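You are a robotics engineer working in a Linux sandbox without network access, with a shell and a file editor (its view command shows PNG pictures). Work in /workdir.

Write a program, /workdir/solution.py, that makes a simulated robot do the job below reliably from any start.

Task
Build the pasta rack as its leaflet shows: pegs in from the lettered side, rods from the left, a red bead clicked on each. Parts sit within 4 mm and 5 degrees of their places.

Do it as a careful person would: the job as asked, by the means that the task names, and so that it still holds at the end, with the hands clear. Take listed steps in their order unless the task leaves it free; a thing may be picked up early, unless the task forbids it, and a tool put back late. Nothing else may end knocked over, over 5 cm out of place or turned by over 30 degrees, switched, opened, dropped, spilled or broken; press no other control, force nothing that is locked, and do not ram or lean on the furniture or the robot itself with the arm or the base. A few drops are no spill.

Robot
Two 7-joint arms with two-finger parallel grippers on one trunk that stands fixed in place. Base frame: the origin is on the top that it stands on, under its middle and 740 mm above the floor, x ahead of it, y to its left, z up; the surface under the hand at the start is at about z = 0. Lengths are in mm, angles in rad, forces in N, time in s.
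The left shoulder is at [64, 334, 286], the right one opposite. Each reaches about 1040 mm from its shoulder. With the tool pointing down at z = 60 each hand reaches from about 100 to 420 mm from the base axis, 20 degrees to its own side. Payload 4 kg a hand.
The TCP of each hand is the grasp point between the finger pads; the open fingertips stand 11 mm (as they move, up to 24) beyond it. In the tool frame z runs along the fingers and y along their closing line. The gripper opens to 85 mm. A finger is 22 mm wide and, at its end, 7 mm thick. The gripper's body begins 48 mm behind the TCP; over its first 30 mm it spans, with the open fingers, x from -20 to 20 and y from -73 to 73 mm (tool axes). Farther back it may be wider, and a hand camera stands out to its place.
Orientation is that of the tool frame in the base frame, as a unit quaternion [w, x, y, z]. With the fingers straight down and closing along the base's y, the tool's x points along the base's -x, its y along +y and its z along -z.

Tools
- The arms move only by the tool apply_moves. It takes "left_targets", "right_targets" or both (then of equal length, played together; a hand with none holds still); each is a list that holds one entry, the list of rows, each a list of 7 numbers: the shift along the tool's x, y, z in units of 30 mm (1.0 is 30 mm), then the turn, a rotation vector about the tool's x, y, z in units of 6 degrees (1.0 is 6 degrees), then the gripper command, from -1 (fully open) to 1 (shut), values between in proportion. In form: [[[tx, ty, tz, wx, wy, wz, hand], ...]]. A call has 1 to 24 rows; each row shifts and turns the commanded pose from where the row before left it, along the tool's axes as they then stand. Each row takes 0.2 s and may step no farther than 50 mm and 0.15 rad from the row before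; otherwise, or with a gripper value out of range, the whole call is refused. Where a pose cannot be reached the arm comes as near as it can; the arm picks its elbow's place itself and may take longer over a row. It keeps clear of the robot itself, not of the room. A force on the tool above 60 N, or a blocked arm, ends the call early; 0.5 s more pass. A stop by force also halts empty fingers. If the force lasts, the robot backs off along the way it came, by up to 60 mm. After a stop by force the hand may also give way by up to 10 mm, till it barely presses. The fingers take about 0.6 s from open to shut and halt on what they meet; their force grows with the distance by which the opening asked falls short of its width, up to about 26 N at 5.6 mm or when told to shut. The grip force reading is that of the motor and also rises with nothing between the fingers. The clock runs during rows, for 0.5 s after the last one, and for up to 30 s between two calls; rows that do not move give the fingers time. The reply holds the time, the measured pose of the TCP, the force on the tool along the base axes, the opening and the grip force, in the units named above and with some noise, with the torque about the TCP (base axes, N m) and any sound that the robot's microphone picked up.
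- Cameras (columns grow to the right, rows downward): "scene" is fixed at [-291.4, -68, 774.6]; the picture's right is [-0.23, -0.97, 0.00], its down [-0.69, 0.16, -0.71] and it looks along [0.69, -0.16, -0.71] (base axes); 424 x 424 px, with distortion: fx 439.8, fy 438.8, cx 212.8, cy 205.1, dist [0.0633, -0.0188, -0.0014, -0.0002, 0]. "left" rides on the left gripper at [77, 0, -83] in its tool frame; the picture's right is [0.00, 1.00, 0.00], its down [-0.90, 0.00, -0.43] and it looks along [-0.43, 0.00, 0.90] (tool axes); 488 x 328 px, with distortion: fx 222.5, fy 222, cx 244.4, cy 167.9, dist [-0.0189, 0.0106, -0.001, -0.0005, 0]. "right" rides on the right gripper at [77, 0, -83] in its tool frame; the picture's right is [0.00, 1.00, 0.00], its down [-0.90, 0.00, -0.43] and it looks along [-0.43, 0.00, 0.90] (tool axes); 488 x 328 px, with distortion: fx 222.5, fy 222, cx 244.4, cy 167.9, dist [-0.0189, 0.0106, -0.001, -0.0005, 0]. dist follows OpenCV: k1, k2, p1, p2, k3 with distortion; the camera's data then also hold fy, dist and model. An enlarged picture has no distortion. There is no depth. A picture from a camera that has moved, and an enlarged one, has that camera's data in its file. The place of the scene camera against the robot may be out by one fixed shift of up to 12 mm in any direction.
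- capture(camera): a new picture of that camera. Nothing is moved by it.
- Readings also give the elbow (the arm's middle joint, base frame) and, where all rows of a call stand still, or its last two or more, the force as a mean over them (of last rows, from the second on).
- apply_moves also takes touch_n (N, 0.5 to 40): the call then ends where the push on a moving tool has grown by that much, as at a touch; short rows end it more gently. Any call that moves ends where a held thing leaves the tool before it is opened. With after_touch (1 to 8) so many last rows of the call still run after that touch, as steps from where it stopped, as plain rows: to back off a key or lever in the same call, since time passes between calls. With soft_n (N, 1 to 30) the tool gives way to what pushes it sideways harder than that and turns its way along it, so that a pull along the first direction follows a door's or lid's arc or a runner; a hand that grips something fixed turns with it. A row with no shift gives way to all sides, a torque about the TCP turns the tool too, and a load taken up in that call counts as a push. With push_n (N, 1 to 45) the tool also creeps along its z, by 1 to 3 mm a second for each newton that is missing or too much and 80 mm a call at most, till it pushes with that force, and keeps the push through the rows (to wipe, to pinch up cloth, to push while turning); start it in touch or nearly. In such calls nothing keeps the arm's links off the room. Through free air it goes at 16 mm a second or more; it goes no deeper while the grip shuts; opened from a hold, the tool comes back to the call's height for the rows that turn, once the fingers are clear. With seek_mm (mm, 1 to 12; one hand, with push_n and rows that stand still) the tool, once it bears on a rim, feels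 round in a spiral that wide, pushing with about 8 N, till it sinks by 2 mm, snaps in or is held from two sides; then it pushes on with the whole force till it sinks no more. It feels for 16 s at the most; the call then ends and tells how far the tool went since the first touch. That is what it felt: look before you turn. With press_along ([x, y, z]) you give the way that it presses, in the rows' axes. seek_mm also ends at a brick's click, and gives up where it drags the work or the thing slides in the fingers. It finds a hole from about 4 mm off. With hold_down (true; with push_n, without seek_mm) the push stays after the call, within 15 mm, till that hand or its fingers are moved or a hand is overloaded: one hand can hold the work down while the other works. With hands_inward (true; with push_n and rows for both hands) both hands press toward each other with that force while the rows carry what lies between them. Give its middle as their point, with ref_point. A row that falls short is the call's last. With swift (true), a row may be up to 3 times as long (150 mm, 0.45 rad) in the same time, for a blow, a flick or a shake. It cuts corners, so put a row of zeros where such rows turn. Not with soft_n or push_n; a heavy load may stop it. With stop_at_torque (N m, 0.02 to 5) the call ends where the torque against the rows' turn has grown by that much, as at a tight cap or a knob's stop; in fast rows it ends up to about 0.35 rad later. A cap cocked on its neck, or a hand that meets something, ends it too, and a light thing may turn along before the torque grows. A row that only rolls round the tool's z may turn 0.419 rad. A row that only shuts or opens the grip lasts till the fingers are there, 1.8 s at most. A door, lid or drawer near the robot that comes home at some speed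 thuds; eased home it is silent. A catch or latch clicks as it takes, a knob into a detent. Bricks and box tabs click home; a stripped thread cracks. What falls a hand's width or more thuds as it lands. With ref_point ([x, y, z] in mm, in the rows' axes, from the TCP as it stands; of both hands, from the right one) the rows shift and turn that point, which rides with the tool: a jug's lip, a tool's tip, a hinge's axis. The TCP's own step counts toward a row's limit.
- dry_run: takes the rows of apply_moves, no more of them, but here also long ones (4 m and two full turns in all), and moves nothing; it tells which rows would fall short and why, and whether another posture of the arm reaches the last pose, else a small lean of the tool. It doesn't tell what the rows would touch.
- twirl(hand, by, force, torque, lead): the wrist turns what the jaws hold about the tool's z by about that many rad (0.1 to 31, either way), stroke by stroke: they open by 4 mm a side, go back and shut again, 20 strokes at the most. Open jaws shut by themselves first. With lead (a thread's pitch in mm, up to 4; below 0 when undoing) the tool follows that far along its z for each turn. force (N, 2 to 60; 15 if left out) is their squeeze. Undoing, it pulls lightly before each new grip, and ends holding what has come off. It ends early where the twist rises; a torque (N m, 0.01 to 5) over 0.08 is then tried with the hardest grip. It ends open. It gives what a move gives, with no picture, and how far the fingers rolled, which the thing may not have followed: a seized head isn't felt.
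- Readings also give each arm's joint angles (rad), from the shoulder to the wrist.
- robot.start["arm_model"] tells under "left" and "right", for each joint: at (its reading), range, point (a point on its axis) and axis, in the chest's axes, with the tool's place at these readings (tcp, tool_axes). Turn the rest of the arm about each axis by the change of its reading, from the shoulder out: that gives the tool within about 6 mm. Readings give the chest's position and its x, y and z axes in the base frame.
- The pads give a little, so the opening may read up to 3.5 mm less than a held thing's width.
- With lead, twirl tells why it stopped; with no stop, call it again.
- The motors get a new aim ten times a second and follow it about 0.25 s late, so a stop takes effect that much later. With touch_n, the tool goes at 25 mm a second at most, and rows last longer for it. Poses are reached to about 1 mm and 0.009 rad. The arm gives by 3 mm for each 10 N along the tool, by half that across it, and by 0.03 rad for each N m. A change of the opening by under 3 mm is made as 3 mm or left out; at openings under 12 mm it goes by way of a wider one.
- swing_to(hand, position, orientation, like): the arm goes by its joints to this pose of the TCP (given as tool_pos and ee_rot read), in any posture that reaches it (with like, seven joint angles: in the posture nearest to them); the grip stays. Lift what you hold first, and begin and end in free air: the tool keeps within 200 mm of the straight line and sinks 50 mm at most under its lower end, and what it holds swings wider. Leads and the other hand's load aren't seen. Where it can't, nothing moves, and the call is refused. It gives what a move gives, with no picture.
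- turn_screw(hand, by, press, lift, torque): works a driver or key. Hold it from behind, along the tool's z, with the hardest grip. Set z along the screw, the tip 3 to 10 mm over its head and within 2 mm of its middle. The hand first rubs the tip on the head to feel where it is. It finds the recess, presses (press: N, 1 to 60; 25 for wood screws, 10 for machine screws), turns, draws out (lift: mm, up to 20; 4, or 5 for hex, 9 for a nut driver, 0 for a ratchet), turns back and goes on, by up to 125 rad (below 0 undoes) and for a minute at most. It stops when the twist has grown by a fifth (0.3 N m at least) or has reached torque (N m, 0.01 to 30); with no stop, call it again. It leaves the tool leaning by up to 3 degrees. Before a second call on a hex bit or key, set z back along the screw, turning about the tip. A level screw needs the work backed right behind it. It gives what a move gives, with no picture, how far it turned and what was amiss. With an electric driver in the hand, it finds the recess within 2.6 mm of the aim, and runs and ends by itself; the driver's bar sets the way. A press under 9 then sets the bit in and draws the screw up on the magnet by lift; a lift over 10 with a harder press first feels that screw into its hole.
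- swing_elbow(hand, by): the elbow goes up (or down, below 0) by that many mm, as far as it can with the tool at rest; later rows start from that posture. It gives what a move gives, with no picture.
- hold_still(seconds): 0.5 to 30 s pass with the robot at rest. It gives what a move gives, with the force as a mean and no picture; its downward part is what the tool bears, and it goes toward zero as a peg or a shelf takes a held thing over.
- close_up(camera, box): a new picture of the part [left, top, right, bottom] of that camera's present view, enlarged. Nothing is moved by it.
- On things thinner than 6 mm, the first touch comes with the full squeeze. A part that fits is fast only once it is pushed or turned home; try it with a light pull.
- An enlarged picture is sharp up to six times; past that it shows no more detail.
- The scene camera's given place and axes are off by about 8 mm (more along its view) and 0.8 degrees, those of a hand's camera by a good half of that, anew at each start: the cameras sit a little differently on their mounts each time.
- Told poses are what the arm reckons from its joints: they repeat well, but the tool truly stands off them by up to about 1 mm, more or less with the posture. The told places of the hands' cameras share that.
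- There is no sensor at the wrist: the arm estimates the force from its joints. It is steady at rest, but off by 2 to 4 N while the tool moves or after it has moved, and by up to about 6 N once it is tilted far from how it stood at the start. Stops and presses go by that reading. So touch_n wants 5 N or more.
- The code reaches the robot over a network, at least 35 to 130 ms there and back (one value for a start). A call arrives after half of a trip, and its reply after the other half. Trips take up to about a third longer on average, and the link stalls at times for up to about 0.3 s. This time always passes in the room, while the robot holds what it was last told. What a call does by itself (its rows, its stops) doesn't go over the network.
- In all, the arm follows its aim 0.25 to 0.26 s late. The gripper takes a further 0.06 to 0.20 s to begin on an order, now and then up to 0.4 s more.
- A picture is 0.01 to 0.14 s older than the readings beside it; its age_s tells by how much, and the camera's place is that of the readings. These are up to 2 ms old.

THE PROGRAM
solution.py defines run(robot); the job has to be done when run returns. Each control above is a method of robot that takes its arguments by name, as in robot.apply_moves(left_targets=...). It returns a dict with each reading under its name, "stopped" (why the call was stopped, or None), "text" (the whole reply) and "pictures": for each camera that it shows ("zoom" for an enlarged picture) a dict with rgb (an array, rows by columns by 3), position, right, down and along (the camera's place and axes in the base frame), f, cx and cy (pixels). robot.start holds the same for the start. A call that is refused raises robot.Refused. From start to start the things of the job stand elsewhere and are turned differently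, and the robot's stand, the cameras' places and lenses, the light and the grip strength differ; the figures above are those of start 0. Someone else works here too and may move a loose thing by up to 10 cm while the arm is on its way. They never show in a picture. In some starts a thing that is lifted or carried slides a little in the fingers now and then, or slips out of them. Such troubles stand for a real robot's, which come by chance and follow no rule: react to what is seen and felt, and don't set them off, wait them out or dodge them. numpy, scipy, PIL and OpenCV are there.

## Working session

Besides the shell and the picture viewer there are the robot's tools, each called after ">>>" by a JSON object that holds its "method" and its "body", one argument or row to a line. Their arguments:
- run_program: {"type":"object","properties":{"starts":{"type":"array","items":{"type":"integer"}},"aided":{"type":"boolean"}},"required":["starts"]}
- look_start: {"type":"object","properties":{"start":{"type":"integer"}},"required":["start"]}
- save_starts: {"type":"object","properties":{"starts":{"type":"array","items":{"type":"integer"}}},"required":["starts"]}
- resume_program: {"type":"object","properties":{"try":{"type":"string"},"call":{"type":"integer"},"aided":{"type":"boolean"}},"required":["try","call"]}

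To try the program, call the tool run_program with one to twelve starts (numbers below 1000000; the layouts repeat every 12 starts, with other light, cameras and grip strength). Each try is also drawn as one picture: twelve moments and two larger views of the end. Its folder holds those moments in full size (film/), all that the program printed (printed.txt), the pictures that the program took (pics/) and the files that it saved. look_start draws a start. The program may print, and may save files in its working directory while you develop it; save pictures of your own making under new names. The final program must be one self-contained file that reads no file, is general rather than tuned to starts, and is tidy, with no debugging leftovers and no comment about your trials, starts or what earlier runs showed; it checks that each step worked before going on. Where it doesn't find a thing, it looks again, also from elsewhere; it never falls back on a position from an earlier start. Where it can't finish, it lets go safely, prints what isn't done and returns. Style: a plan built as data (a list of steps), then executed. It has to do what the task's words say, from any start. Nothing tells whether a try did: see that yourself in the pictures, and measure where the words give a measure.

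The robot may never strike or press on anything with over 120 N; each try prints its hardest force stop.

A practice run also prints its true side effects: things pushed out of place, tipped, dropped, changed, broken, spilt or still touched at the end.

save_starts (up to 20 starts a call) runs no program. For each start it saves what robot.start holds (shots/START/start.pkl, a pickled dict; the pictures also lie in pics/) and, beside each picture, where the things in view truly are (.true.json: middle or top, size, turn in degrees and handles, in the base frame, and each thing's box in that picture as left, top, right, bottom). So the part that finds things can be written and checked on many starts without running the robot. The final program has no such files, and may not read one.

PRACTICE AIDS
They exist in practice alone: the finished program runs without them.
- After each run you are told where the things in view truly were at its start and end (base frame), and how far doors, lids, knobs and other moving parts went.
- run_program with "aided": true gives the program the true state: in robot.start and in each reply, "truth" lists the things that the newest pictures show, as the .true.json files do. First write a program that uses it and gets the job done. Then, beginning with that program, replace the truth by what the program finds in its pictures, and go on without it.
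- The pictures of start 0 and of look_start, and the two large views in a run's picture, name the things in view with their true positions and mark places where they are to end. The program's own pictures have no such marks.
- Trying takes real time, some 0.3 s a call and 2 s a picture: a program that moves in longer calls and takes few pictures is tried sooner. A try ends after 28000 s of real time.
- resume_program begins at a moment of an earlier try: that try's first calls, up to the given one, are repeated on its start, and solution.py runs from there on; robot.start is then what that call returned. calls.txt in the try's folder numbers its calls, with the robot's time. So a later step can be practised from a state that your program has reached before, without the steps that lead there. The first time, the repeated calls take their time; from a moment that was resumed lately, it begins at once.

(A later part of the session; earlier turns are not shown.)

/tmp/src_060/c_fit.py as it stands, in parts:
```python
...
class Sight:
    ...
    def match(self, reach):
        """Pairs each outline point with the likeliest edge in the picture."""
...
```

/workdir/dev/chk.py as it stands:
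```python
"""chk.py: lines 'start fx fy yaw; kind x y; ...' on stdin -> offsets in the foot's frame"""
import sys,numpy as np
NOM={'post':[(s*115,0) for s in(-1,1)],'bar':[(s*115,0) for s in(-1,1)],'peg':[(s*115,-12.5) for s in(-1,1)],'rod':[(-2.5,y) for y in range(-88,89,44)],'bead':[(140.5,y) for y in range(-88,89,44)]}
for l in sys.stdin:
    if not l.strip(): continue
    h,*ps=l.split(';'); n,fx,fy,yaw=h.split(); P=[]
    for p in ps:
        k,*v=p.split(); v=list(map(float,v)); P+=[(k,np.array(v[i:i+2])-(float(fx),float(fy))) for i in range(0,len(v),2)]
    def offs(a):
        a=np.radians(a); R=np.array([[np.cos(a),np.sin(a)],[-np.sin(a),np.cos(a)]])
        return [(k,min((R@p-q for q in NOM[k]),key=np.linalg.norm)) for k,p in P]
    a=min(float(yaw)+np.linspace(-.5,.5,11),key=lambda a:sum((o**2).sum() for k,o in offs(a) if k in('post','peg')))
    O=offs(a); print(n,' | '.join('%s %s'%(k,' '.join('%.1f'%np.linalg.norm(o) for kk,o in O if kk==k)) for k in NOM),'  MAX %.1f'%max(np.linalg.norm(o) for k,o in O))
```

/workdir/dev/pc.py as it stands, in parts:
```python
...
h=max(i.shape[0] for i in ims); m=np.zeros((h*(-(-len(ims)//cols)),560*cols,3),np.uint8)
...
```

View /workdir/runs/060_start138/film.png

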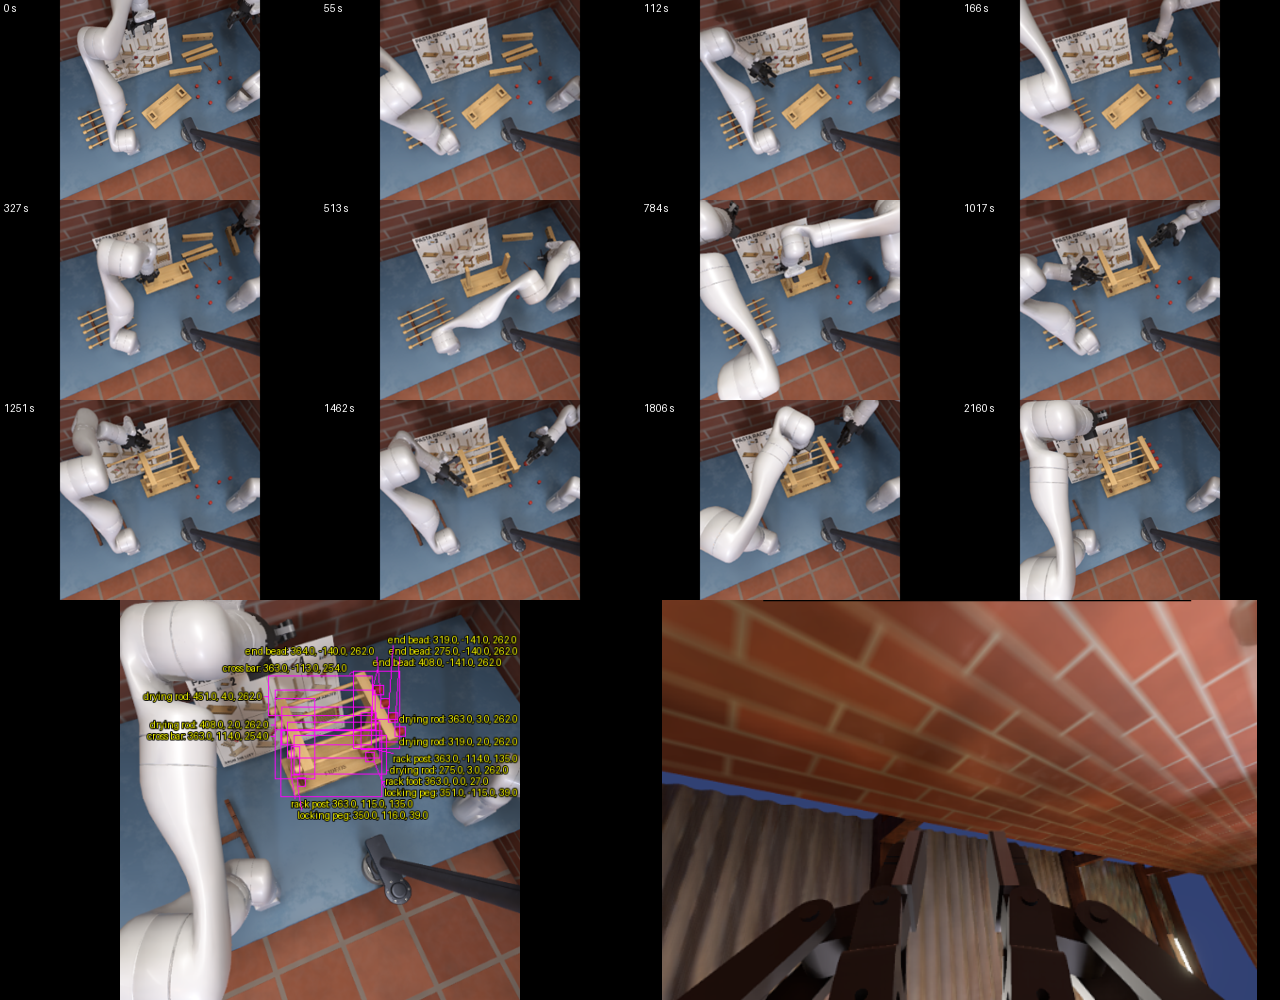

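```bash
cd /workdir; cat > /tmp/t060.txt <<'EOF'
136 319 174 -85; post 329 60 309 288; bar 309 288 330 61; peg 317 59 296 288; rod 362 181 319 176 406 187 275 171 231 169; bead 333 33 289 29 375 39 244 27
137 365 331 -80; post 344 443 385 218; bar 345 441 385 218; peg 332 441 373 216; rod 451 346 408 339 364 332 321 324 278 316; bead 477 205
138 363 0 -90; post 363 115 363 -114; bar 363 -113 363 114; peg 351 -115 350 116; rod 408 2 363 3 451 4 319 2 275 3; bead 408 -141 275 -140 364 -140 319 -141
139 330 302 -90; post 330 416 330 187; bar 330 415 330 187; peg 317 416 318 187; rod 286 303 330 304 417 302 374 303 242 304; bead 374 160 331 161 286 160 242 161
140 269 271 -90; post 269 384; bar 269 383 269 156; peg 255 385; rod 225 271 269 271 356 269 181 271 312 270; bead 356 126 313 127 269 128 224 128 181 128
141 330 180 -80; post 310 292; bar 310 292 350 67; peg 298 291 337 64; rod 373 189 242 167 416 195 329 182 286 174; bead 311 34 397 48 354 41 267 27 441 54
142 420 29 -89; post 421 -86 419 143; bar 419 142 421 -86; peg 409 -87 406 144; rod 464 30 420 30 508 29 376 30 332 31; bead 334 -112 422 -113 378 -113 509 -114
143 301 240 -100; post 282 127 321 353; bar 321 352 282 127; peg 270 130 308 355; rod 215 257 346 235 388 227 259 249 302 242; bead 190 116 277 101 364 86 234 108
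144 353 -296 63; post 405 -194 301 -399; bar 301 -399 405 -194; peg 313 -405 416 -200; rod 312 -278 391 -319 273 -258 430 -338 352 -299; bead 495 -210 456 -192 338 -131 416 -171
145 361 119 -80; post 341 232; bar 341 231 381 7; peg 368 4 328 231; rod 404 129 361 122 448 135 274 107 317 113; bead 298 -34 385 -19 341 -28 428 -12 471 -6
146 391 30 -90; post 391 144 390 -85; bar 391 144 390 -85; peg 378 -85 379 145; rod 435 32 390 31 478 34 347 31 302 32; bead 302 -111 390 -112 478 -109 435 -111
147 333 150 -91; post 335 264 332 35; bar 332 36 335 263; peg 322 266; rod 333 151 377 151 421 149 245 153 290 152; bead 288 9 243 10 331 8 418 6 375 8
EOF
cat > dev/sgn.py <<'EOF'
"""signed x offsets (foot frame) of bars and rods; input as chk.py"""
import sys,numpy as np
NOM={'post':[(s*115,0) for s in(-1,1)],'bar':[(s*115,0) for s in(-1,1)],'peg':[(s*115,-12.5) for s in(-1,1)],'rod':[(-2.5,y) for y in range(-88,89,44)],'bead':[(140.5,y) for y in range(-88,89,44)]}
A=[]
for l in sys.stdin:
    if not l.strip(): continue
    h,*ps=l.split(';'); n,fx,fy,yaw=h.split(); P=[]
    for p in ps:
        k,*v=p.split(); v=list(map(float,v)); P+=[(k,np.array(v[i:i+2])-(float(fx),float(fy))) for i in range(0,len(v),2)]
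    def offs(a):
        a=np.radians(a); R=np.array([[np.cos(a),np.sin(a)],[-np.sin(a),np.cos(a)]])
        return [(k,*min(((i,R@p-q) for i,q in enumerate(NOM[k])),key=lambda t:np.linalg.norm(t[1]))) for k,p in P]
    a=min(float(yaw)+np.linspace(-.5,.5,11),key=lambda a:sum((o**2).sum() for k,i,o in offs(a) if k in('post','peg')))
    O={(k,i):o for k,i,o in offs(a)}
    row=[O.get(k,[np.nan])[0] for k in [('bar',0),('bar',1)]+[('rod',i) for i in range(5)]]; A.append(row)
    print(n,'bars %5.1f %5.1f | rods %5.1f %5.1f %5.1f %5.1f %5.1f'%tuple(row))
print('mean',np.nanmean(A,0).round(1),'sd',np.nanstd(A,0).round(1))
EOF
python dev/sgn.py < /tmp/t060.txt; grep -n "left the tool" runs/060_start138/calls.txt | cut -c1-200; tail -3 runs/060_start138/calls.txt | cut -c1-200; ls runs/060_start138/pics | wc -l; cat dev/pc.py
```

```text
136 bars   0.6  -1.5 | rods  -0.3   1.6   0.5  -0.6  -2.7
137 bars   3.2  -0.2 | rods   1.7   1.5   1.3   2.3   3.1
138 bars   1.0  -2.0 | rods  -0.7   0.4  -0.5   0.6  -1.3
139 bars   2.0  -0.0 | rods   0.3   1.4   0.5   1.6   2.7
140 bars   3.0  -0.0 | rods   1.9   2.2   2.5   3.8   5.1
141 bars   1.2  -0.2 | rods   0.2   0.8   0.4   1.0   2.5
142 bars   2.0   0.0 | rods  -0.4   1.0   1.5   2.0   3.4
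143 bars   1.2  -0.4 | rods   0.2   0.7   0.4  -0.2   0.7
144 bars  -0.4  -0.5 | rods  -0.3  -0.9  -0.6   0.1   0.3
145 bars   1.2  -1.2 | rods  -0.8   0.8  -0.5   0.1   1.9
146 bars   1.0   0.0 | rods   0.8   1.7   1.5   0.3  -1.8
147 bars   2.0  -1.0 | rods   0.7   1.1   1.5   0.9   2.3
mean [ 1.5 -0.6  0.3  1.   0.7  1.   1.3] sd [1.  0.6 0.8 0.7 0.9 1.2 2.3]
1484 2154.9 s swing_to
1485 2157.5 s swing_to
1486 2160.1 s swing_to
766
# pc.py run call... : montage of the raw pictures of these calls (by order of picture-taking calls)
import sys,glob,cv2,re,numpy as np
run=sys.argv[1]; d='/workdir/runs/'+run
calls=[l.split() for l in open(d+'/calls.txt') if re.match(r'\d+ ',l)]
takes=[int(c[0]) for c in calls if c[3] in ('capture','close_up')]
files=sorted((f for f in glob.glob(d+'/pics/*.png') if not f.split('/')[-1].startswith('000_')),key=lambda f:int(f.split('/')[-1].split('_')[0]))
assert len(files)==len(takes),(len(files),len(takes))
ims=[]
for n in sys.argv[2:]:
    a,b=(map(int,n.split('-')) if '-' in n else (int(n),int(n)))
    for c,f in zip(takes,files):
        if a<=c<=b:
            im=cv2.imread(f); im=cv2.resize(im,(560,int(560*im.shape[0]/im.shape[1])),interpolation=cv2.INTER_AREA)
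            cv2.putText(im,'%d %s'%(c,f.split('/')[-1][:-4]),(4,16),0,.55,(0,0,255),2); ims.append(im)
cols=min(3,len(ims)) if len(ims)!=4 else 2
h=max(i.shape[0] for i in ims); m=np.zeros((h*(-(-len(ims)//cols)),560*cols,3),np.uint8)
for k,i in enumerate(ims): m[k//cols*h:k//cols*h+i.shape[0],k%cols*560:k%cols*560+560]=i
cv2.imwrite('/tmp/m.png',m)
```

```bash
cd /workdir; cat src/h_work.py
```

```text
# ------------------------------------------------------------------ handling the parts

ON_TABLE = (4, 4, 0, 0, 0, 3)
IN_HAND, SLID, SWUNG = (1.2, 0.5, 1.2, 0.5, 0.5, 0.5), (12, 0.5, 12, 0.5, 1, 0.5), (2, 0.5, 2, 0.5, 10, 0.5)
CREPT, GUIDED = (10, 0.5, 10, 0.5, 4, 0.5), (1, 0.5, 12, 0.5, 0.5, 0)
SWINGS = [side * angle for angle in (3, 7, 12, 20, 30, 42, 55, 70, 90) for side in (-1, 1)]
RING = [(0, 0)] + [tuple(radius * circle(1)[k, :2]) for radius, every in ((7, 4), (15, 2)) for k in range(0, 20, every)]
Search = namedtuple("Search", "leeway shifts")
ACROSS = Search((15, 15, 0, 0, 0, 5), [(x, y, 0, 0, 0, 0) for x, y in RING])
NEARBY = Search((6, 6, 0, 0, 0, 3), ACROSS.shifts[:6])
ALONG = Search((6, 6, 5, 0, 0, 3), NEARBY.shifts + [(0, 0, z, 0, 0, 0) for z in range(-35, 15, 7)])
ASKEW = Search((0, 0, 15, 6, 0, 0), [(0, 0, z, yaw, 0, 0) for yaw in (0, -4, 4, -8, 8) for z in (0, -7, 7, -15, 15)])


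class Worker:
    """Takes, measures, sets down and fits parts."""

    def __init__(self, rig):
        self.rig, self.planner = rig, Planner(rig)
        self.pinch, self.grasped, self.taken, self.in_hand, self.alarms = {}, {}, {}, None, []

    def screens(self, view, thing):
        """What may stand between a camera and a thing."""
        held = {entry[0]: (hand, entry[1]) for hand, entry in self.rig.load.items() if entry}
        screens = []
        for t in self.rig.things:
            T = self.rig.sighted(held[t][0]) @ held[t][1] if t in held else t.T
            if t is not thing and np.linalg.norm(T[:3, 3] - thing.T[:3, 3]) < 450 and t.kind in SHAPES:
                screens.append((t.shape, lambda T=T: view.of(T), 1.5 if t in held else -0.3))
        return screens

    def measure(self, view, thing, leeway=ON_TABLE, seat=None, pivot=np.zeros(3), search=ACROSS):
        """Refines where a thing is from a picture, and tells whether it was seen there; None if too little of it could show.

        A thing on the table slides about; one with a seat sways about a point of that.
        """
        anchor, pivot = (thing.T, pose(thing.middle)) if seat is None else (seat, seat @ pose(pivot))
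        start, screens = untwist(inv(pivot) @ thing.T @ inv(anchor) @ pivot), self.screens(view, thing)

        def sights(loose):
            return [Sight(view, thing.shape, lambda: view.of(loose.T), screens)]

        guesses = [(0, Loose(anchor, leeway, pivot, start))]
        shown = len(sights(guesses[0][1])[0].outline()[0])
        if shown < 20:
            note("hidden", (thing.kind, shown))
            return None
        if shown > 60 or thing.kind in ("peg", "bead") or search is ASKEW:
            guesses += [(0.08, Loose(anchor, np.maximum(leeway, search.leeway), pivot, start + by)) for by in search.shifts]
        loose, result = best_fit(sights, guesses, 0.8)
        note("measure", thing.kind, sights(loose)[0], loose, result)
        seen = result.good and (result.support > 0.78 or thing.kind != "bead" or seat is not None)
        seen = seen and (result.support + result.weakest > 1.1 or thing.kind != "foot")
        if seen:
            thing.T = loose.T
        return bool(seen)

    def measure_held(self, hand, close_view=None, guided=False):
        """Refines how the hand holds its load, and tells whether that has kept still.

        It may have slid or swung between the pads; if a hole guides it, it can only have slid lengthwise.
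        """
        rig, pinch, H = self.rig, self.pinch[hand], self.grasped[hand]
        thing = rig.load[hand][0]
        thing.T = rig.sighted(hand) @ rig.load[hand][1]
        views = [close_view] if close_view else []

        def sights(loose):
            return [Sight(view, thing.shape, lambda view=view: view.of_held(loose.T), self.screens(view, thing))
                    for view in views]

        if views:
            loose, result = best_fit(sights, [(0, Loose(H, IN_HAND, pinch))])
        if not views or result.weakest < 0.7 or loose.strain > 1:
            views.append(rig.look(hand, carry(thing.T, corners(thing.shape))))
            guesses = [(0, Loose(H, IN_HAND, pinch))]
            if sum(len(sight.outline()[0]) for sight in sights(guesses[0][1])) < 15:
                return True
            if guided:
                lengthwise = pose(pinch[:3, 3], H[:3, :3])
                guesses += [(0.07, Loose(H, GUIDED, lengthwise, (0, 0, z, 0, 0, 0))) for z in (0, -6, 6, -12, 12)]
            else:
                guesses += [(0.13 if thing.kind == "bead" else 0.07, Loose(H, SLID, pinch, (x, 0, z, 0, 0, 0))) for x, z in RING]
                guesses += [(0.07, Loose(H, SWUNG, pinch, (0, 0, 0, 0, angle, 0))) for angle in SWINGS]
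            loose, result = best_fit(sights, guesses, 0.94)
            if not thing.shape.rounds and (np.abs(loose.d) > IN_HAND)[::2].any():
                loose.leeway = np.maximum(loose.leeway, CREPT)
                result = fit(sights(loose), [loose], (1.5, 1, 0.7))
        note("held", thing.kind, sights(loose)[-1], loose, result)
        if not result.good:
            raise Trouble("the %s can't be made out in the fingers" % thing.kind)
        rig.load[hand] = thing, loose.T
        if loose.leeway.max() > 9:
            self.grasped[hand] = loose.T
        return loose.leeway.max() < 9 and loose.strain < 2

    def mind_ground(self, hand, place, radius=130):
        """Looks for anything unknown on the table round a place, and marks it as an obstacle."""
        rig, view = self.rig, self.rig.look(hand)
        points = np.array([(*(place[:2] + step), 8) for step in itertools.product(np.arange(-radius, radius, 4), repeat=2)])
        points = points[np.all([points @ normal < offset - 25 for normal, offset in rig.edges], 0)]
        held = {entry[0]: rig.sighted(h) @ entry[1] for h, entry in rig.load.items() if entry}
        boxes = [box for t in rig.things for box in placed_boxes(t.shape, held.get(t, t.T), 25 if t.kind == "leaflet" else 9)]
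        seen = carry(inv(view.camera), points)
        uv = view.pixels(seen)
        odd = view.inside(uv, 5) & (sample(off_colour(view.rgb), uv)[:, 0] > 0.7) & (sample(view.rgb, uv) @ (1.0, 0, -1.0) > 22)
        eye = view.camera[:3, 3]
        odd = points[odd & ~view.hides(seen, 4) & ~behind_boxes(eye, eye + (points - eye) * eye[2] / (eye[2] - 8), boxes)]
        for alarm in self.alarms:
            odd = odd[~behind_boxes(alarm.T[:3, 3] + 1e5 * Z, odd, boxes_of([alarm]))]
        note("ground", (len(odd), odd.mean(0).round() if len(odd) else ""))
        if len(odd) > 12:
            self.alarm(odd)

    def alarm(self, points):
        """Marks the table under the points as taken by something unknown."""
        shape = Shape()
        for cell in np.unique(np.round(points[:, :2] / 30) * 30, axis=0):
            shape.bulk((*cell, 22), (40, 40, 44))
        self.alarms.append(Thing("unknown", pose(), shape))
        self.rig.things.append(self.alarms[-1])
        raise Trouble("something unknown lies in the hand's way")

    def close(self, hand, thing, grasp):
        """Shuts the fingers on a thing, which centres it between them."""
        held = inv(self.rig.sighted(hand)) @ thing.T
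        pinch = shift(z=tip_reach(grasp.width) - 9)
        off = untwist(inv(pinch) @ held @ grasp.G @ pinch)
        held = pinch @ twist(off * (1, 0, 1, 0, 1, 0)) @ inv(pinch) @ inv(grasp.G)
        opening = self.rig.grip(hand, 0)
        note("grip", self.rig, hand)
        if abs(opening - grasp.width) > 4:
            raise Trouble("the fingers did not get hold of the %s" % thing.kind)
        self.rig.load[hand], self.pinch[hand], self.grasped[hand] = (thing, held), pinch, held

    def seize(self, thing, way, grasp):
        """Measures a thing once more from the start of the way, and grips it; gives the tool's pose there."""
        rig, hand = self.rig, way.hand
        view = rig.look(hand, carry(thing.T, corners(thing.shape)))
        if not self.measure(view, thing):
            raise Trouble("the %s is not where it was" % thing.kind)
        self.mind_ground(hand, (thing.T @ grasp.G)[:3, 3])
        at = rig.trimmed(hand, thing.T @ grasp.G)
        back = unit(way.poses[0][:3, 3] - way.poses[1][:3, 3])
        rig.slide(hand, moved(at, 45 * back), step=20)
        if rig.slide(hand, at, step=5, touch_n=12):
            rig.slide(hand, moved(at, 60 * back))
            raise Trouble("the fingers met something on their way to the %s" % thing.kind)
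        self.close(hand, thing, grasp)
        return at

    def take(self, thing, way, T, grasp):
        rig, hand = self.rig, way.hand
        rig.arrive(way, grasp.opening)
        thing.T, self.taken[hand], self.in_hand = T, (0, way, T, grasp), thing
        at = self.seize(thing, way, grasp)
        rig.slide(hand, moved(at, 12 * Z), step=6)
        rig.slide(hand, moved(at, lift(thing)), step=15)
        note("lifted", rig, hand)
        self.measure_held(hand)

    def release(self, hand, opening, back):
        rig = self.rig
        thing, H = rig.load[hand]
        thing.T = rig.sighted(hand) @ H
        rig.grip(hand, opening)
        rig.load[hand] = None
        rig.slide(hand, moved(rig.aim[hand], back), step=12)

    def put(self, hand, spot, grasp):
        """Sets the hand's load down; if that has slid so far that the fingers would touch first, as it was taken."""
        rig = self.rig
        thing, H = rig.load[hand]
        way = (self.planner.put_way(hand, thing, spot, grasp._replace(G=inv(H)), rig.things)
               or self.planner.put_way(hand, thing, spot, grasp, rig.things))
        if not way:
            raise Trouble("no way to set the %s down" % thing.kind)
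        rig.travel(way)
        self.mind_ground(hand, Thing(thing.kind, spot).middle, 180)
        if not rig.slide(hand, moved(way.poses[1], 8 * Z), step=5, touch_n=10):
            rig.slide(hand, moved(way.poses[1], -0.5 * Z), step=2, touch_n=8)
        note("put %.1f" % (rig.tool(hand) - way.poses[1])[2, 3], rig, hand)
        if (rig.tool(hand) - way.poses[1])[2, 3] > 4.5:
            rig.slide(hand, way.poses[0], step=15)
            if self.measure_held(hand):
                self.alarm(filling_balls((thing, spot)))
            raise Trouble("the %s has shifted in the fingers" % thing.kind)
        self.release(hand, grasp.opening, 70 * Z)
        thing.T = spot
        if not self.measure(rig.look(hand, carry(thing.T, corners(thing.shape))), thing):
            raise Trouble("the %s has not stayed where it was put" % thing.kind)
        self.in_hand = None

    def move(self, thing, detour):
        pick, T, grasp, spot = detour
        note("move", (thing.kind, pick.hand, grasp.tilt, thing.middle.round(), Thing(thing.kind, spot).middle.round()))
        self.take(thing, pick, T, grasp)
        self.put(pick.hand, spot, grasp)

    def drag(self, rack, T, way, post, grasp):
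        """Slides the rack by one of its posts till its foot stands at T."""
        rig, hand, change = self.rig, way.hand, T @ inv(rack[0].T)
        rig.arrive(way, grasp.opening)
        at = self.seize(post, way, grasp)
        rig.slide(hand, change @ at, step=5, touch_n=25)
        note("dragged", rig, hand)
        for part in rack:
            part.T = rig.aim[hand] @ inv(at) @ part.T
        self.release(hand, grasp.opening, -55 * rig.aim[hand][:3, 2])

    def stand_back(self, rack):
        """Lifts the hands away from a rack that may have moved, and gives what room round it they can now keep out of."""
        rig, foot = self.rig, rack[0].T
        points = carry(inv(foot), np.vstack([carry(part.T, corners(part.shape)) for part in rack]))
        low, high = points.min(0), points.max(0)
        rooms = [Thing("room", foot, Shape().bulk((low + high) / 2, high - low + (2 * margin, 2 * margin, 30)))
                 for margin in (70, 45, 20)]

        def gap(hand, room):
            balls = rig.body(hand)
            return box_gaps(boxes_of([room])[0], balls[:, :3], balls[:, 3]).min()

        for hand in HANDS:
            now, space = rig.tool(hand), rig.space(hand, partner=rig.body(other(hand)))
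            if gap(hand, rooms[0]) < 20:
                ups = (moved(now, max(high[2] + 70 - now[2, 3], 30) * Z - back * now[:3, 2] * (1, 1, 0)) for back in (0, 80, 160))
                way = first_of(rig.way(hand, [now, up], space, rig.joints(hand)[None]) for up in ups)
                note("rise", (hand, bool(way), round(gap(hand, rooms[0]))))
                if way:
                    rig.slide(hand, way.poses[1], step=5, touch_n=10)
        note("room", [min(round(gap(hand, room)) for hand in HANDS) for room in rooms])
        return [room for room in rooms if all(gap(hand, room) > 5 for hand in HANDS)][:1]

    def withdraw(self, hand):
        """Takes a hand a little way out from among the things, by the clearest of a few straight moves."""
        rig, now = self.rig, self.rig.tool(hand)
        space = rig.space(hand, load=rig.load[hand], partner=rig.body(other(hand)))
        ways = [moved(now, 60 * unit(up * Z - back * now[:3, 2])) for up, back in ((1, 0), (1, 1), (0, 1))]
        room = [space.tool_clearance([glide(now, T, share) for share in (0.15, 0.3, 0.6, 1)]).clip(None, 20).sum() for T in ways]
        if space.tool_clearance([now])[0] < 20:
            rig.slide(hand, ways[np.argmax(room)], step=5, touch_n=15)
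```

```bash
cd /workdir; python - <<'EOF'
import glob,cv2,numpy as np,json,re
d='runs/060_start138'
calls=[l.split() for l in open(d+'/calls.txt') if re.match(r'\d+ ',l)]
takes=[(int(c[0]),float(c[1])) for c in calls if c[3] in ('capture','close_up')]
files=sorted((f for f in glob.glob(d+'/pics/*.png') if not f.split('/')[-1].startswith('000_')),key=lambda f:int(f.split('/')[-1].split('_')[0]))
print(len(takes),len(files))
print(open(files[-1][:-4]+'.json').read()[:500])
for (c,t),f in zip(takes,files):
    if t<1330: continue
    im=cv2.imread(f).astype(float); j=json.load(open(f[:-4]+'.json'))
    r=(im[...,2]>1.9*im[...,1]+15)&(im[...,2]>1.7*im[...,0]+10)
    n,lab,st,cen=cv2.connectedComponentsWithStats(r.astype(np.uint8))
    out=[]
    for k in range(1,n):
        if st[k,4]<12: continue
        ray=np.array(j['along'])+np.array(j['right'])*(cen[k,0]-j['cx'])/j['f']+np.array(j['down'])*(cen[k,1]-j['cy'])/j['f']
        p=np.array(j['position'])
        if ray[2]>-0.1: continue
        s=(11-p[2])/ray[2]; q=p+s*ray
        size=np.sqrt(st[k,4])*s/j['f']
        if 12<size<28: out.append('(%d %d s%d)'%(q[0],q[1],size))
    if out and t>1600: print(c,t,f.split('/')[-1],*out[:6])
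EOF
```

```text
380 380
{"position": [419.4, 240.1, 353.4], "right": [0.293, -0.9098, 0.2942], "down": [-0.8519, -0.1086, 0.5124], "along": [-0.4341, -0.4007, -0.8068], "f": 391.4, "cx": 55.3, "cy": 297.3, "age_s": 0.041}
1120 1611.3 1180_zoom.png (273 -134 s21)
1121 1611.4 1181_left.png (274 -134 s21)
1138 1646.8 1199_zoom.png (420 -314 s23)
1144 1657.7 1205_zoom.png (412 -313 s22)
1145 1657.8 1206_right.png (413 -314 s21)
1190 1718.5 1252_right.png (34 -392 s15)
1201 1734.5 1263_left.png (591 87 s17)
1213 1747.8 1275_right.png (300 -113 s21)
1216 1751.2 1278_right.png (38 -388 s17) (-557 -629 s25) (-616 -622 s16)
1219 1757.1 1281_zoom.png (33 -390 s19)
1229 1772.1 1291_right.png (42 -388 s14) (-552 -652 s18)
1235 1780.0 1297_left.png (310 1052 s27) (244 1051 s27)
1255 1804.5 1317_zoom.png (564 135 s18)
1256 1804.6 1318_zoom.png (234 -102 s19)
1269 1820.0 1332_zoom.png (33 -390 s19)
1275 1833.8 1338_zoom.png (38 -399 s15)
1282 1848.9 1345_zoom.png (44 -388 s18)
1289 1865.8 1352_right.png (571 224 s15)
1292 1869.2 1355_right.png (-176 443 s19) (-218 493 s13)
1296 1874.4 1359_right.png (560 185 s14)
1299 1878.0 1362_right.png (-150 473 s16) (-203 531 s16) (-286 624 s19)
1302 1881.3 1365_left.png (-143 641 s22) (-131 649 s12)
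1305 1885.1 1368_right.png (904 -62 s15) (903 -334 s12) (902 -484 s19) (250 -98 s16)
1312 1894.4 1375_right.png (563 178 s15)
1318 1903.8 1382_left.png (334 801 s13) (402 802 s13)
1323 1913.2 1387_right.png (-594 -657 s12)
1334 1930.5 1398_right.png (470 -252 s17) (-178 485 s17) (-241 555 s13)
1339 1939.8 1403_left.png (-255 795 s15) (-295 808 s19) (-842 606 s19)
1346 1949.7 1410_right.png (49 -393 s13)
1353 1959.5 1417_left.png (312 1050 s24) (246 1049 s25)
1357 1964.9 1421_zoom.png (399 -14 s27) (247 -13 s26)
1360 1965.2 1424_zoom.png (571 232 s13) (339 -12 s24)
1368 1975.2 1432_zoom.png (551 114 s18) (260 -537 s26) (160 -538 s26)
1374 1986.9 1438_zoom.png (44 -387 s17)
1381 2002.3 1445_zoom.png (32 -390 s17)
1391 2027.0 1456_right.png (592 225 s18)
1394 2029.9 1459_right.png (594 196 s18) (465 -157 s24)
1397 2032.5 1462_right.png (157 -194 s25) (572 197 s16)
1406 2043.7 1471_left.png (568 111 s17) (-119 634 s23) (-108 640 s13)
1409 2046.5 1474_right.png (267 -23 s12)
1415 2053.6 1480_right.png (592 209 s17) (417 -125 s18)
1418 2056.8 1483_left.png (553 165 s15)
1422 2064.2 1487_left.png (770 851 s12) (312 1055 s24) (245 1055 s25)
1425 2067.7 1490_left.png (-173 917 s16) (-200 914 s16) (-329 978 s15) (-836 613 s16)
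1428 2071.8 1493_right.png (38 -390 s14)
1438 2085.1 1503_left.png (-301 673 s18) (-354 727 s23) (-404 779 s13) (-555 931 s25) (-598 1000 s14)
1444 2096.3 1509_left.png (-336 768 s17)
1452 2110.8 1517_right.png (289 -157 s17)
1455 2115.5 1520_left.png (311 1051 s23) (246 1051 s22) (-83 879 s26)
1457 2117.7 1523_zoom.png (289 -158 s18)
1458 2117.8 1524_zoom.png (289 -158 s18)
1459 2117.9 1525_zoom.png (289 -159 s18)
1462 2122.8 1528_zoom.png (550 132 s16)
1463 2123.7 1529_zoom.png (317 -158 s22) (289 -155 s15)
1473 2134.5 1539_zoom.png (284 5 s27)
```

```bash
cd /workdir; python dev/pc.py 060_start138 1216 1219 1269 1282 1381 1457; grep -n "def gap\|def picks" src/*.py; cat src/f_plan.py | sed -n 36,330p
```

```text
src/d_arms.py:182:    def gaps(self, q):
src/d_arms.py:232:        def gaps(q):
src/f_plan.py:283:    def picks(self, thing, things, count=6, choices=None):
src/f_plan.py:299:    def gaps(self, thing, poses, things):
src/h_work.py:221:        def gap(hand, room):

# ------------------------------------------------------------------ grasps

Grasp = namedtuple("Grasp", "G width opening tilt cost")
Grip = namedtuple("Grip", "closing width depth points")

GRIPS = {"foot": [Grip(X, 42, 16, [(x, 0, 39) for x in (-SOCKET_X, SOCKET_X)])],
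         "post": [Grip(closing, width, 12, [(0, 0, z) for z in (100, 75, 130, 165, 45, 195)])
                  for closing, width in ((Y, 30), (X, 18))],
         "bar": [Grip(X, 28, 14, [(0, y, 30) for y in (0, -12, 12)]), Grip(Z, 43, 12, [(0, y, 21.5) for y in (-45, 45)])],
         "peg": [Grip(Y, 16, 6, [(0, 0, -14)])],
         "rod": [Grip(Y, 10, 9, [(0, 0, z) for z in (124, 165, 22, 240)])],
         "bead": [Grip(Y, 22, 9, [(0, 0, 12)]), Grip(Z, 21, 9, [(0, 0, 10.5)])]}
SYMMETRY = {"foot": 1, "post": 2, "bar": 2, "peg": 18, "rod": 18, "bead": 18}
RESTING = {"foot": pose(), "post": facing((0, 0, 9), X, Z), "bar": pose(), "bead": pose(),
           "peg": facing((0, 0, 8), X, Z), "rod": facing((0, 0, 10), X, Z)}
TILTS = (0, 15, -15, 27, -27, 38, -38, 47, -47, 55, -55)
BEST_TILT = {"post": 45, "peg": 30, "bar": 15, "rod": 55, "bead": 0}
GAPE, HEAD_ROOM, ROD_DIP = 12.0, 1.5, 1.06
STANDOFF = {"post": 12.0, "peg": 8.0, "bar": 12.0, "rod": 9.0, "bead": 30.0}
LANDMARKS = {"post": [(0, 0, -30)], "bar": [(0, -105, BAR_HEIGHT), (0, 105, BAR_HEIGHT)], "bead": [(0, 0, -28)],
             "peg": [(0, 0, PEG_SHANK + 8), (0, 0, PEG_SHANK - 10), (0, -35, 8), (0, 35, 8)],
             "rod": [(0, -20, ROD_SHAFT + 8), (0, 0, ROD_SHAFT), (0, 20, ROD_SHAFT + 8)]}


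def alike(kind, T):
    """The poses in which a part is just as it is in T."""
    return [T @ turn(Z, 360 * k / SYMMETRY[kind]) for k in range(SYMMETRY[kind])]


def can_roll(kind, T):
    return SYMMETRY[kind] > 2 and abs(T[2, 2]) < 0.5


def squared(kind, T):
    """T, or for a round part that lies on its side the like pose whose x points up."""
    return facing(T[:3, 3], T[:3, 2], Z) if can_roll(kind, T) else T


def leaning(point, down, toward, tilt, camera, depth, width):
    """The tool's pose with its fingers leaning from down to toward and pinching the point.

    Their lowest corner lies depth beyond the point; camera tells on which side that is.
    """
    sine, cosine, sign = np.sin(np.radians(abs(tilt))), np.cos(np.radians(tilt)), np.sign(tilt) or 1
    z, x = cosine * down + sign * sine * toward, cosine * toward - sign * sine * down
    behind = depth * sine / cosine
    ahead = min(depth * cosine / max(sine, 1e-6), 22 / cosine - behind)
    corner = np.array(point, float) + depth * down - sign * (ahead - behind) / 2 * toward
    return facing(corner + sign * 11 * x - tip_reach(width) * z, z, camera * x)


def grasps(kind, T, roll=0):
    """The ways to take a part that rests at T, with the tool's pose in the part's squared frame, rolled about its z."""
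    T, middle, found = squared(kind, T), Thing(kind, pose()).middle, []
    up = np.round(T[2, :3])
    for closing, width, depth, points in GRIPS[kind]:
        if closing @ up != 0:
            continue
        balls, boxes = hand_balls(width + GAPE), placed_boxes(SHAPES[kind], pose())
        lowest = 2 + (width / 2 + GAPE / 2 + 5) * np.sin(np.radians(abs(roll)))
        for point, tilt, camera in itertools.product(points, TILTS, (1, -1)):
            G = leaning(point, -up, np.cross(up, closing), tilt, camera, min(depth, carry(T, point)[2] - lowest), width)
            if point[2] < 0:
                G = moved(G, -max(carry(G, balls[:, :3])[balls[:, 3] < 4, 2].max() + 3.8 + HEAD_ROOM, 0) * Z)
            if min(box_gaps(box, carry(G, balls[:, :3]), balls[:, 3]).min() for box in boxes) > 1:
                cost = np.linalg.norm((point - middle) * (1 - up ** 2)) / 100 + abs(roll) / 8
                found.append(Grasp(turn(Z, roll) @ G, width, width + GAPE, abs(tilt), cost))
    return found


def shy(kind, T, grasp):
    """A grasp that needs less room beside the part: it opens less, and takes a flat-sided part by its upper half."""
    rise = 0 if SHAPES[kind].rounds else 7
    return grasp._replace(G=moved(grasp.G, rise * np.round(T[2, :3])), opening=grasp.width + GAPE * 2 / 3, cost=grasp.cost + 1.5)


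def manner(hand, grasp):
    """What tells one way to hold a part from another, however that is spun."""
    return hand, grasp.width, *np.round(grasp.G[2] * (10, 10, 10, 0.1))


def tippings(kind, T):
    """Grasps that lean so that a part can be set down a quarter turn on, each with a pose in which it then rests."""
    up, (middle, half), found = np.round(squared(kind, T)[2, :3]), SHAPES[kind].boxes[0], []
    for (closing, width, depth, _), side, camera in itertools.product(GRIPS[kind], (1, -1), (1, -1)):
        if closing @ up == 0:
            down = side * np.cross(up, closing)
            z, rest = unit(down - up), inv(facing((0, 0, 0), -down, closing))
            beyond = min(depth, (half[closing == 0].min() - 1.5) * np.sqrt(2) - 11)
            G = facing(middle + (beyond - tip_reach(width)) * z, z, camera * np.cross(closing, z))
            found += [(Grasp(G, width, width + GAPE, 45, 0), rest)] * np.allclose(rest, squared(kind, rest))
    return found


def lift(thing):
    """The way up from the table for a thing; it slants outward where the trunk overhangs that or the fingers on it."""
    balls = np.vstack([filling_balls((thing, thing.T)), (*thing.middle, 40)])
    overhung = ball_gaps(balls[:, :3] * (1, 1, 0), balls[:, 3], TRUNK[:6] * (1, 1, 0, 1)).min() < 8
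    return 70 * Z + 25 * overhung * unit(thing.middle * (1, 1, 0))


def tool_path(step, seat, G):
    """The tool's poses from before the entry to the seat, and back off the seated part."""
    before = seat @ pose(-step.way * (step.depth + STANDOFF[step.kind] + 20))
    return [before @ G, seat @ G, seat @ G @ shift(z=-45)]


class Planner:
    """Chooses hands, grasps and places for the rig, and shuns the manners in which the present step has failed."""

    def __init__(self, rig):
        self.rig, self.failed = rig, []

    def in_sight(self, hand, kind, grasp):
        """Whether the hand's camera sees what it must while it fits a part held like that."""
        load = (Thing(kind, pose()), inv(grasp.G)) if kind == "post" else None
        shows = self.rig.would_see(hand, carry(inv(grasp.G), LANDMARKS[kind]), grasp.width, load)
        return shows.any() if kind == "bar" else shows.all()

    def bar_shown(self, hand, foot, tools, width):
        """For each of the tool's poses, what share of the right cross bar's outer face the hand's camera sees."""
        face = carry(foot, [(SOCKET_X + BAR_SIDE, y, BAR_Z + z) for y in range(-100, 101, 25) for z in (0, BAR_HEIGHT)])
        return self.rig.would_see(hand, np.vstack([carry(inv(T), face) for T in tools]), width).reshape(len(tools), -1).mean(1)

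    def fittings(self, step, target, rest, things):
        """Likely ways to fit a part that rests like that: (cost, hand, grasp, seat), best first."""
        found, seats = [], alike(step.kind, target)
        for hand in HANDS:
            if step.kind == "bead" and not self.pressing(other(hand), target @ shift(z=BEAD_SINK - ROD_SHAFT - ROD_HEAD), things):
                continue
            spaces = {}
            for grasp in grasps(step.kind, rest):
                if not self.in_sight(hand, step.kind, grasp):
                    continue
                paths = np.array([tool_path(step, seat, grasp.G) for seat in seats])
                stretch = self.rig.arms[hand].stretch(paths).max(1)
                good = np.nonzero((stretch < 1) & (paths[:, 0, 2, 2] < 0.3))[0]
                if len(good):
                    if grasp.width not in spaces:
                        spaces[grasp.width] = self.rig.space(hand, grasp.width + GAPE / 2, things=things)
                    room = spaces[grasp.width].tool_clearance(paths[good].reshape(-1, 4, 4)).reshape(-1, 3).min(1)
                    cost = stretch[good] + np.maximum(8 - room, 0) / 8 + abs(grasp.tilt - BEST_TILT[step.kind]) / 25
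                    cost += grasp.cost / 2 + (1 + paths[good, 0, 2, 2]) / 2 + self.failed.count(manner(hand, grasp))
                    if step.kind == "bead":
                        shown = self.bar_shown(hand, target @ inv(step.seat), paths[good, 0], grasp.width)
                        cost, room = cost + 3 * np.maximum(0.5 - shown, 0), room * (shown > 0.2)
                    found += [(c, hand, grasp, seats[k]) for c, k, r in zip(cost, good, room) if r > 0.5]
        return sorted(found, key=lambda entry: entry[0])

    def fit_way(self, step, hand, grasp, seat, things, rack, partner=NO_BALLS, since=None):
        load = (Thing(step.kind, seat), inv(grasp.G))
        path = tool_path(step, seat, grasp.G)
        way = self.rig.way(hand, path[:2], self.rig.space(hand, grasp.width, load, things, rack, partner), since=since)
        bare = self.rig.space(hand, grasp.width + GAPE / 2, things=things, partner=partner)
        return way and self.rig.way(hand, path[1:], bare, way.trail[-1:]) and way

    def pick_way(self, hand, thing, T, grasp, things):
        """The way down to a thing that lies at T and up again with it."""
        at = T @ grasp.G
        space = self.rig.space(hand, grasp.opening, things=[t for t in things if t is not thing], partner=self.rig.fixed(hand))
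        if self.rig.arms[hand].stretch(at) < 1 and space.tool_clearance([at])[0] > 0:
            for back in (-at[:3, 2] * 55 + 25 * Z, 70 * Z):
                way = self.rig.way(hand, [moved(at, back), at, moved(at, lift(Thing(thing.kind, T)))], space)
                if way:
                    return way
        return None

    def lies(self, thing):
        square = squared(thing.kind, thing.T)
        return [T for T in alike(thing.kind, square) if T[2, :3] @ square[2, :3] > 0.999]

    def direct(self, step, target, thing, things, rack, tries=4):
        """The best way to take the thing from where it lies straight to its seat: (cost, pick, its pose, grasp), or None."""
        things, found, picks = [t for t in things if t is not thing], [], {}
        options = [(cost + self.rig.arms[hand].stretch(T @ grasp.G), hand, grasp, seat, k, T)
                   for cost, hand, grasp, seat in self.fittings(step, target, thing.T, things)
                   for k, T in enumerate(self.lies(thing))]
        failed = set()
        for cost, hand, grasp, seat, k, T in sorted(options, key=lambda option: option[0]):
            if (hand, id(grasp), id(seat)) in failed:
                continue
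            if (hand, id(grasp), k) not in picks:
                picks[hand, id(grasp), k] = self.pick_way(hand, thing, T, grasp, things)
            pick = picks[hand, id(grasp), k]
            way = pick and self.fit_way(step, hand, grasp, seat, things, rack, self.rig.fixed(hand), pick.trail[-1])
            if way:
                spun = inv(target) @ seat
                found.append((cost + (pick.cost + way.cost) / 2, pick, T @ inv(spun), grasp._replace(G=spun @ grasp.G)))
            elif pick:
                failed.add((hand, id(grasp), id(seat)))
            if len(found) == tries:
                break
        return min(found, key=lambda entry: entry[0], default=None)

    def feeding(self, rod, target, things):
        """The way to grip a half threaded rod near its tip and feed it home, with the grasp; or None."""
        rig, ways = self.rig, []
        things = [t for t in things if t is not rod]
        for hand, tilt, roll in itertools.product(HANDS, (42, 35, 27), (0, 12, -12)):
            grasp = Grasp(turn(Z, roll) @ leaning((0, 0, ROD_SHAFT - ROD_LEAD), -X, Z, tilt, 1, 9, 10), 10, 10 + GAPE, tilt, 0)
            at, home = rod.T @ grasp.G, target @ grasp.G
            space = rig.space(hand, grasp.opening, things=things, partner=rig.fixed(hand))
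            way = rig.way(hand, [moved(at, 55 * Z), at, home, moved(home, 55 * Z)], space)
            ways += [(way.cost + abs(roll) / 12 + (42 - tilt) / 15, way, grasp)] if way else []
        return min(ways, key=lambda entry: entry[0])[1:] if ways else None

    def pressing(self, hand, end, things, avoid=NO_BALLS, lead_in=35):
        """The way for shut fingertips to press on a part's end, along the z of its pose, from so far off; or None."""
        rig, shifts = self.rig, np.outer((-lead_in, -3), end[:3, 2])
        things = [t for t in things if t.kind != "rod" or np.linalg.norm(carry(t.T, -ROD_HEAD * Z) - end[:3, 3]) > 20]
        space = rig.space(hand, 0, things=things, partner=np.vstack([rig.fixed(hand), avoid]))
        leans = [(lean, roll) for lean in (-55, -40, -25, 0, 25, 40, 55) for roll in range(0, 360, 20)]
        poses = np.array([end @ turn(Z, roll) @ shift(z=-3.8) @ turn(Y, lean) @ shift(7.5 * np.sign(lean), 0, 3.5 - tip_reach(0))
                          for lean, roll in leans])
        stretch = np.maximum(*(rig.arms[hand].stretch(pose(by) @ poses) for by in shifts))
        costs, ways = stretch + np.abs(leans)[:, 0] / 80 + (1 + poses[:, 2, 2]) / 2, []
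        for k in np.argsort(costs):
            path = [moved(poses[k], by) for by in shifts]
            if stretch[k] < 1 and rig.would_see(hand, carry(inv(path[0]) @ end, [(0, 0, 0), (0, 0, 15)]), 0).all():
                way = rig.way(hand, path, space)
                ways += [way._replace(poses=[path[0], poses[k]], cost=way.cost + 2 * costs[k])] if way else []
            if len(ways) == 4:
                break
        return min(ways, key=lambda way: way.cost, default=None)

    def dragging(self, rack, T):
        """The way to grip a post low down and slide the rack till its foot stands at T: (way, post, grasp), or None."""
        rig, change, found = self.rig, T @ inv(rack[0].T), []
        others = [thing for thing in rig.things if thing not in rack]
        then = others + [Thing(part.kind, change @ part.T) for part in rack]
        for post, hand in itertools.product((part for part in rack if part.kind == "post"), HANDS):
            for grasp, spin in itertools.product(grasps("post", pose()), alike("post", pose())):
                grasp = grasp._replace(G=spin @ grasp.G)
                at, to = post.T @ grasp.G, change @ post.T @ grasp.G
                if grasp.G[2, 3] > 120 or rig.arms[hand].stretch(np.array([at, to])).max() > 1:
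                    continue
                changes = np.array([glide(at, to, share) @ inv(at) for share in np.linspace(0, 1, 8)])
                gaps = np.min([self.gaps(part, changes @ part.T, others) for part in rack if part.kind in ("foot", "bar")], 0)
                if gaps.min() < min(gaps[0] - 3, 5):
                    continue
                way = first = rig.way(hand, [at @ shift(z=-55), at], rig.space(hand, grasp.opening))
                for poses, things in (([at, to], others), ([to, to @ shift(z=-55)], then)):
                    way = way and rig.way(hand, poses, rig.space(hand, grasp.opening, things=things), way.trail[-1:])
                found += [(first.cost + way.cost + grasp.G[2, 3] / 100 - grasp.width / 12, first, post, grasp)] if way else []
        return min(found, key=lambda entry: entry[0])[1:] if found else None

    def picks(self, thing, things, count=6, choices=None):
        """For each hand, some of the plainest ways to pick a thing up: (cost, way, pose, grasp)."""
        found, rolls = [], (0, 12, -12) if can_roll(thing.kind, thing.T) else (0,)
        if not choices:
            choices = [grasp for roll in rolls for grasp in grasps(thing.kind, thing.T, roll)]
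            choices += [grasp._replace(G=shift(y=y) @ grasp.G, cost=abs(y) / 15) for grasp in choices
                        if thing.kind == "bar" and grasp.cost < 0.1 for y in (-45, 45, -70, 70)]
            choices += [shy(thing.kind, thing.T, grasp) for grasp in choices if grasp.tilt < 30 and thing.kind != "foot"]
        for hand in HANDS:
            options = [(self.rig.arms[hand].stretch(T @ grasp.G) + grasp.tilt / 40 + grasp.cost, T, grasp)
                       for grasp in choices for T in self.lies(thing)[::3]]
            ways = ((cost, self.pick_way(hand, thing, T, grasp, things), T, grasp)
                    for cost, T, grasp in sorted(options, key=lambda option: option[0]))
            found += itertools.islice(((cost + way.cost / 2, way, T, grasp) for cost, way, T, grasp in ways if way), count)
        return sorted(found, key=lambda entry: entry[0])

    def gaps(self, thing, poses, things):
        """How far the thing, at each pose, would be from the things, the robot's stands and the table's edges."""
        balls = filling_balls((thing, pose()))
        centres, radii = balls[:, :3] @ poses[:, :3, :3].transpose(0, 2, 1) + poses[:, None, :3, 3], balls[:, 3]
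        gaps = [box_gaps(box, centres, radii) for box in boxes_of(t for t in things if t is not thing)]
        gaps += [np.linalg.norm(centres[..., :2] - ball[:2], axis=-1) - ball[3] - radii - 15
                 for ball in (*TRUNK[:6], *(arm.column[0] for arm in self.rig.arms.values()))]
        gaps += [offset - centres @ normal - radii - 25 for normal, offset in self.rig.walls + self.rig.edges]
        return np.min(gaps, axis=0).min(1)

    def put_way(self, hand, thing, T, grasp, things):
        """The way to set a thing down at T, or just above that if the fingertips would touch the table first."""
        at, others, balls = T @ grasp.G, [t for t in things if t is not thing], hand_balls(grasp.opening)
        at, partner = moved(at, np.clip((balls[:, 3] - carry(at, balls[:, :3])[:, 2]).max(), 0, 4) * Z), self.rig.fixed(hand)
        way = self.rig.way(hand, [moved(at, 70 * Z), at], self.rig.space(hand, grasp.opening, things=others, partner=partner))
        laden = self.rig.space(hand, grasp.width, (thing, inv(grasp.G)), others, partner=partner)
        return way if way and laden.clearance(way.trail[:1])[0] > 0 else None

    def spots(self, thing, T, keep_clear):
        """Free places on the table for a thing that rests as it does at T, and a cost for each."""
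        if thing.kind == "rod":
            T = turn(unit(np.cross(Z, T[:3, 2])), ROD_DIP + np.degrees(np.arcsin(T[2, 2]))) @ T
        rest = moved(T, -np.r_[Thing(thing.kind, T).middle[:2], Thing(thing.kind, T).bottom])
        poses = np.array([on_table(x, y, yaw) @ rest for x in range(60, 760, 45) for y in range(-720, 721, 45)
                          for yaw in range(0, 360, 30)])
        gaps = self.gaps(thing, poses, self.rig.things + keep_clear)
        return poses[gaps > 25], np.maximum(70 - gaps[gaps > 25], 0) / 45

    def detour(self, thing, keep_clear, finals=None, suits=lambda T: True, picks=None, rest=None):
        """A way to set the thing down where it suits: (pick, its pose, grasp, new pose), or None.

        finals lists the (hand, grasp) by which it should be easy to take from there; rest tells how it is to lie, if not as now.
```

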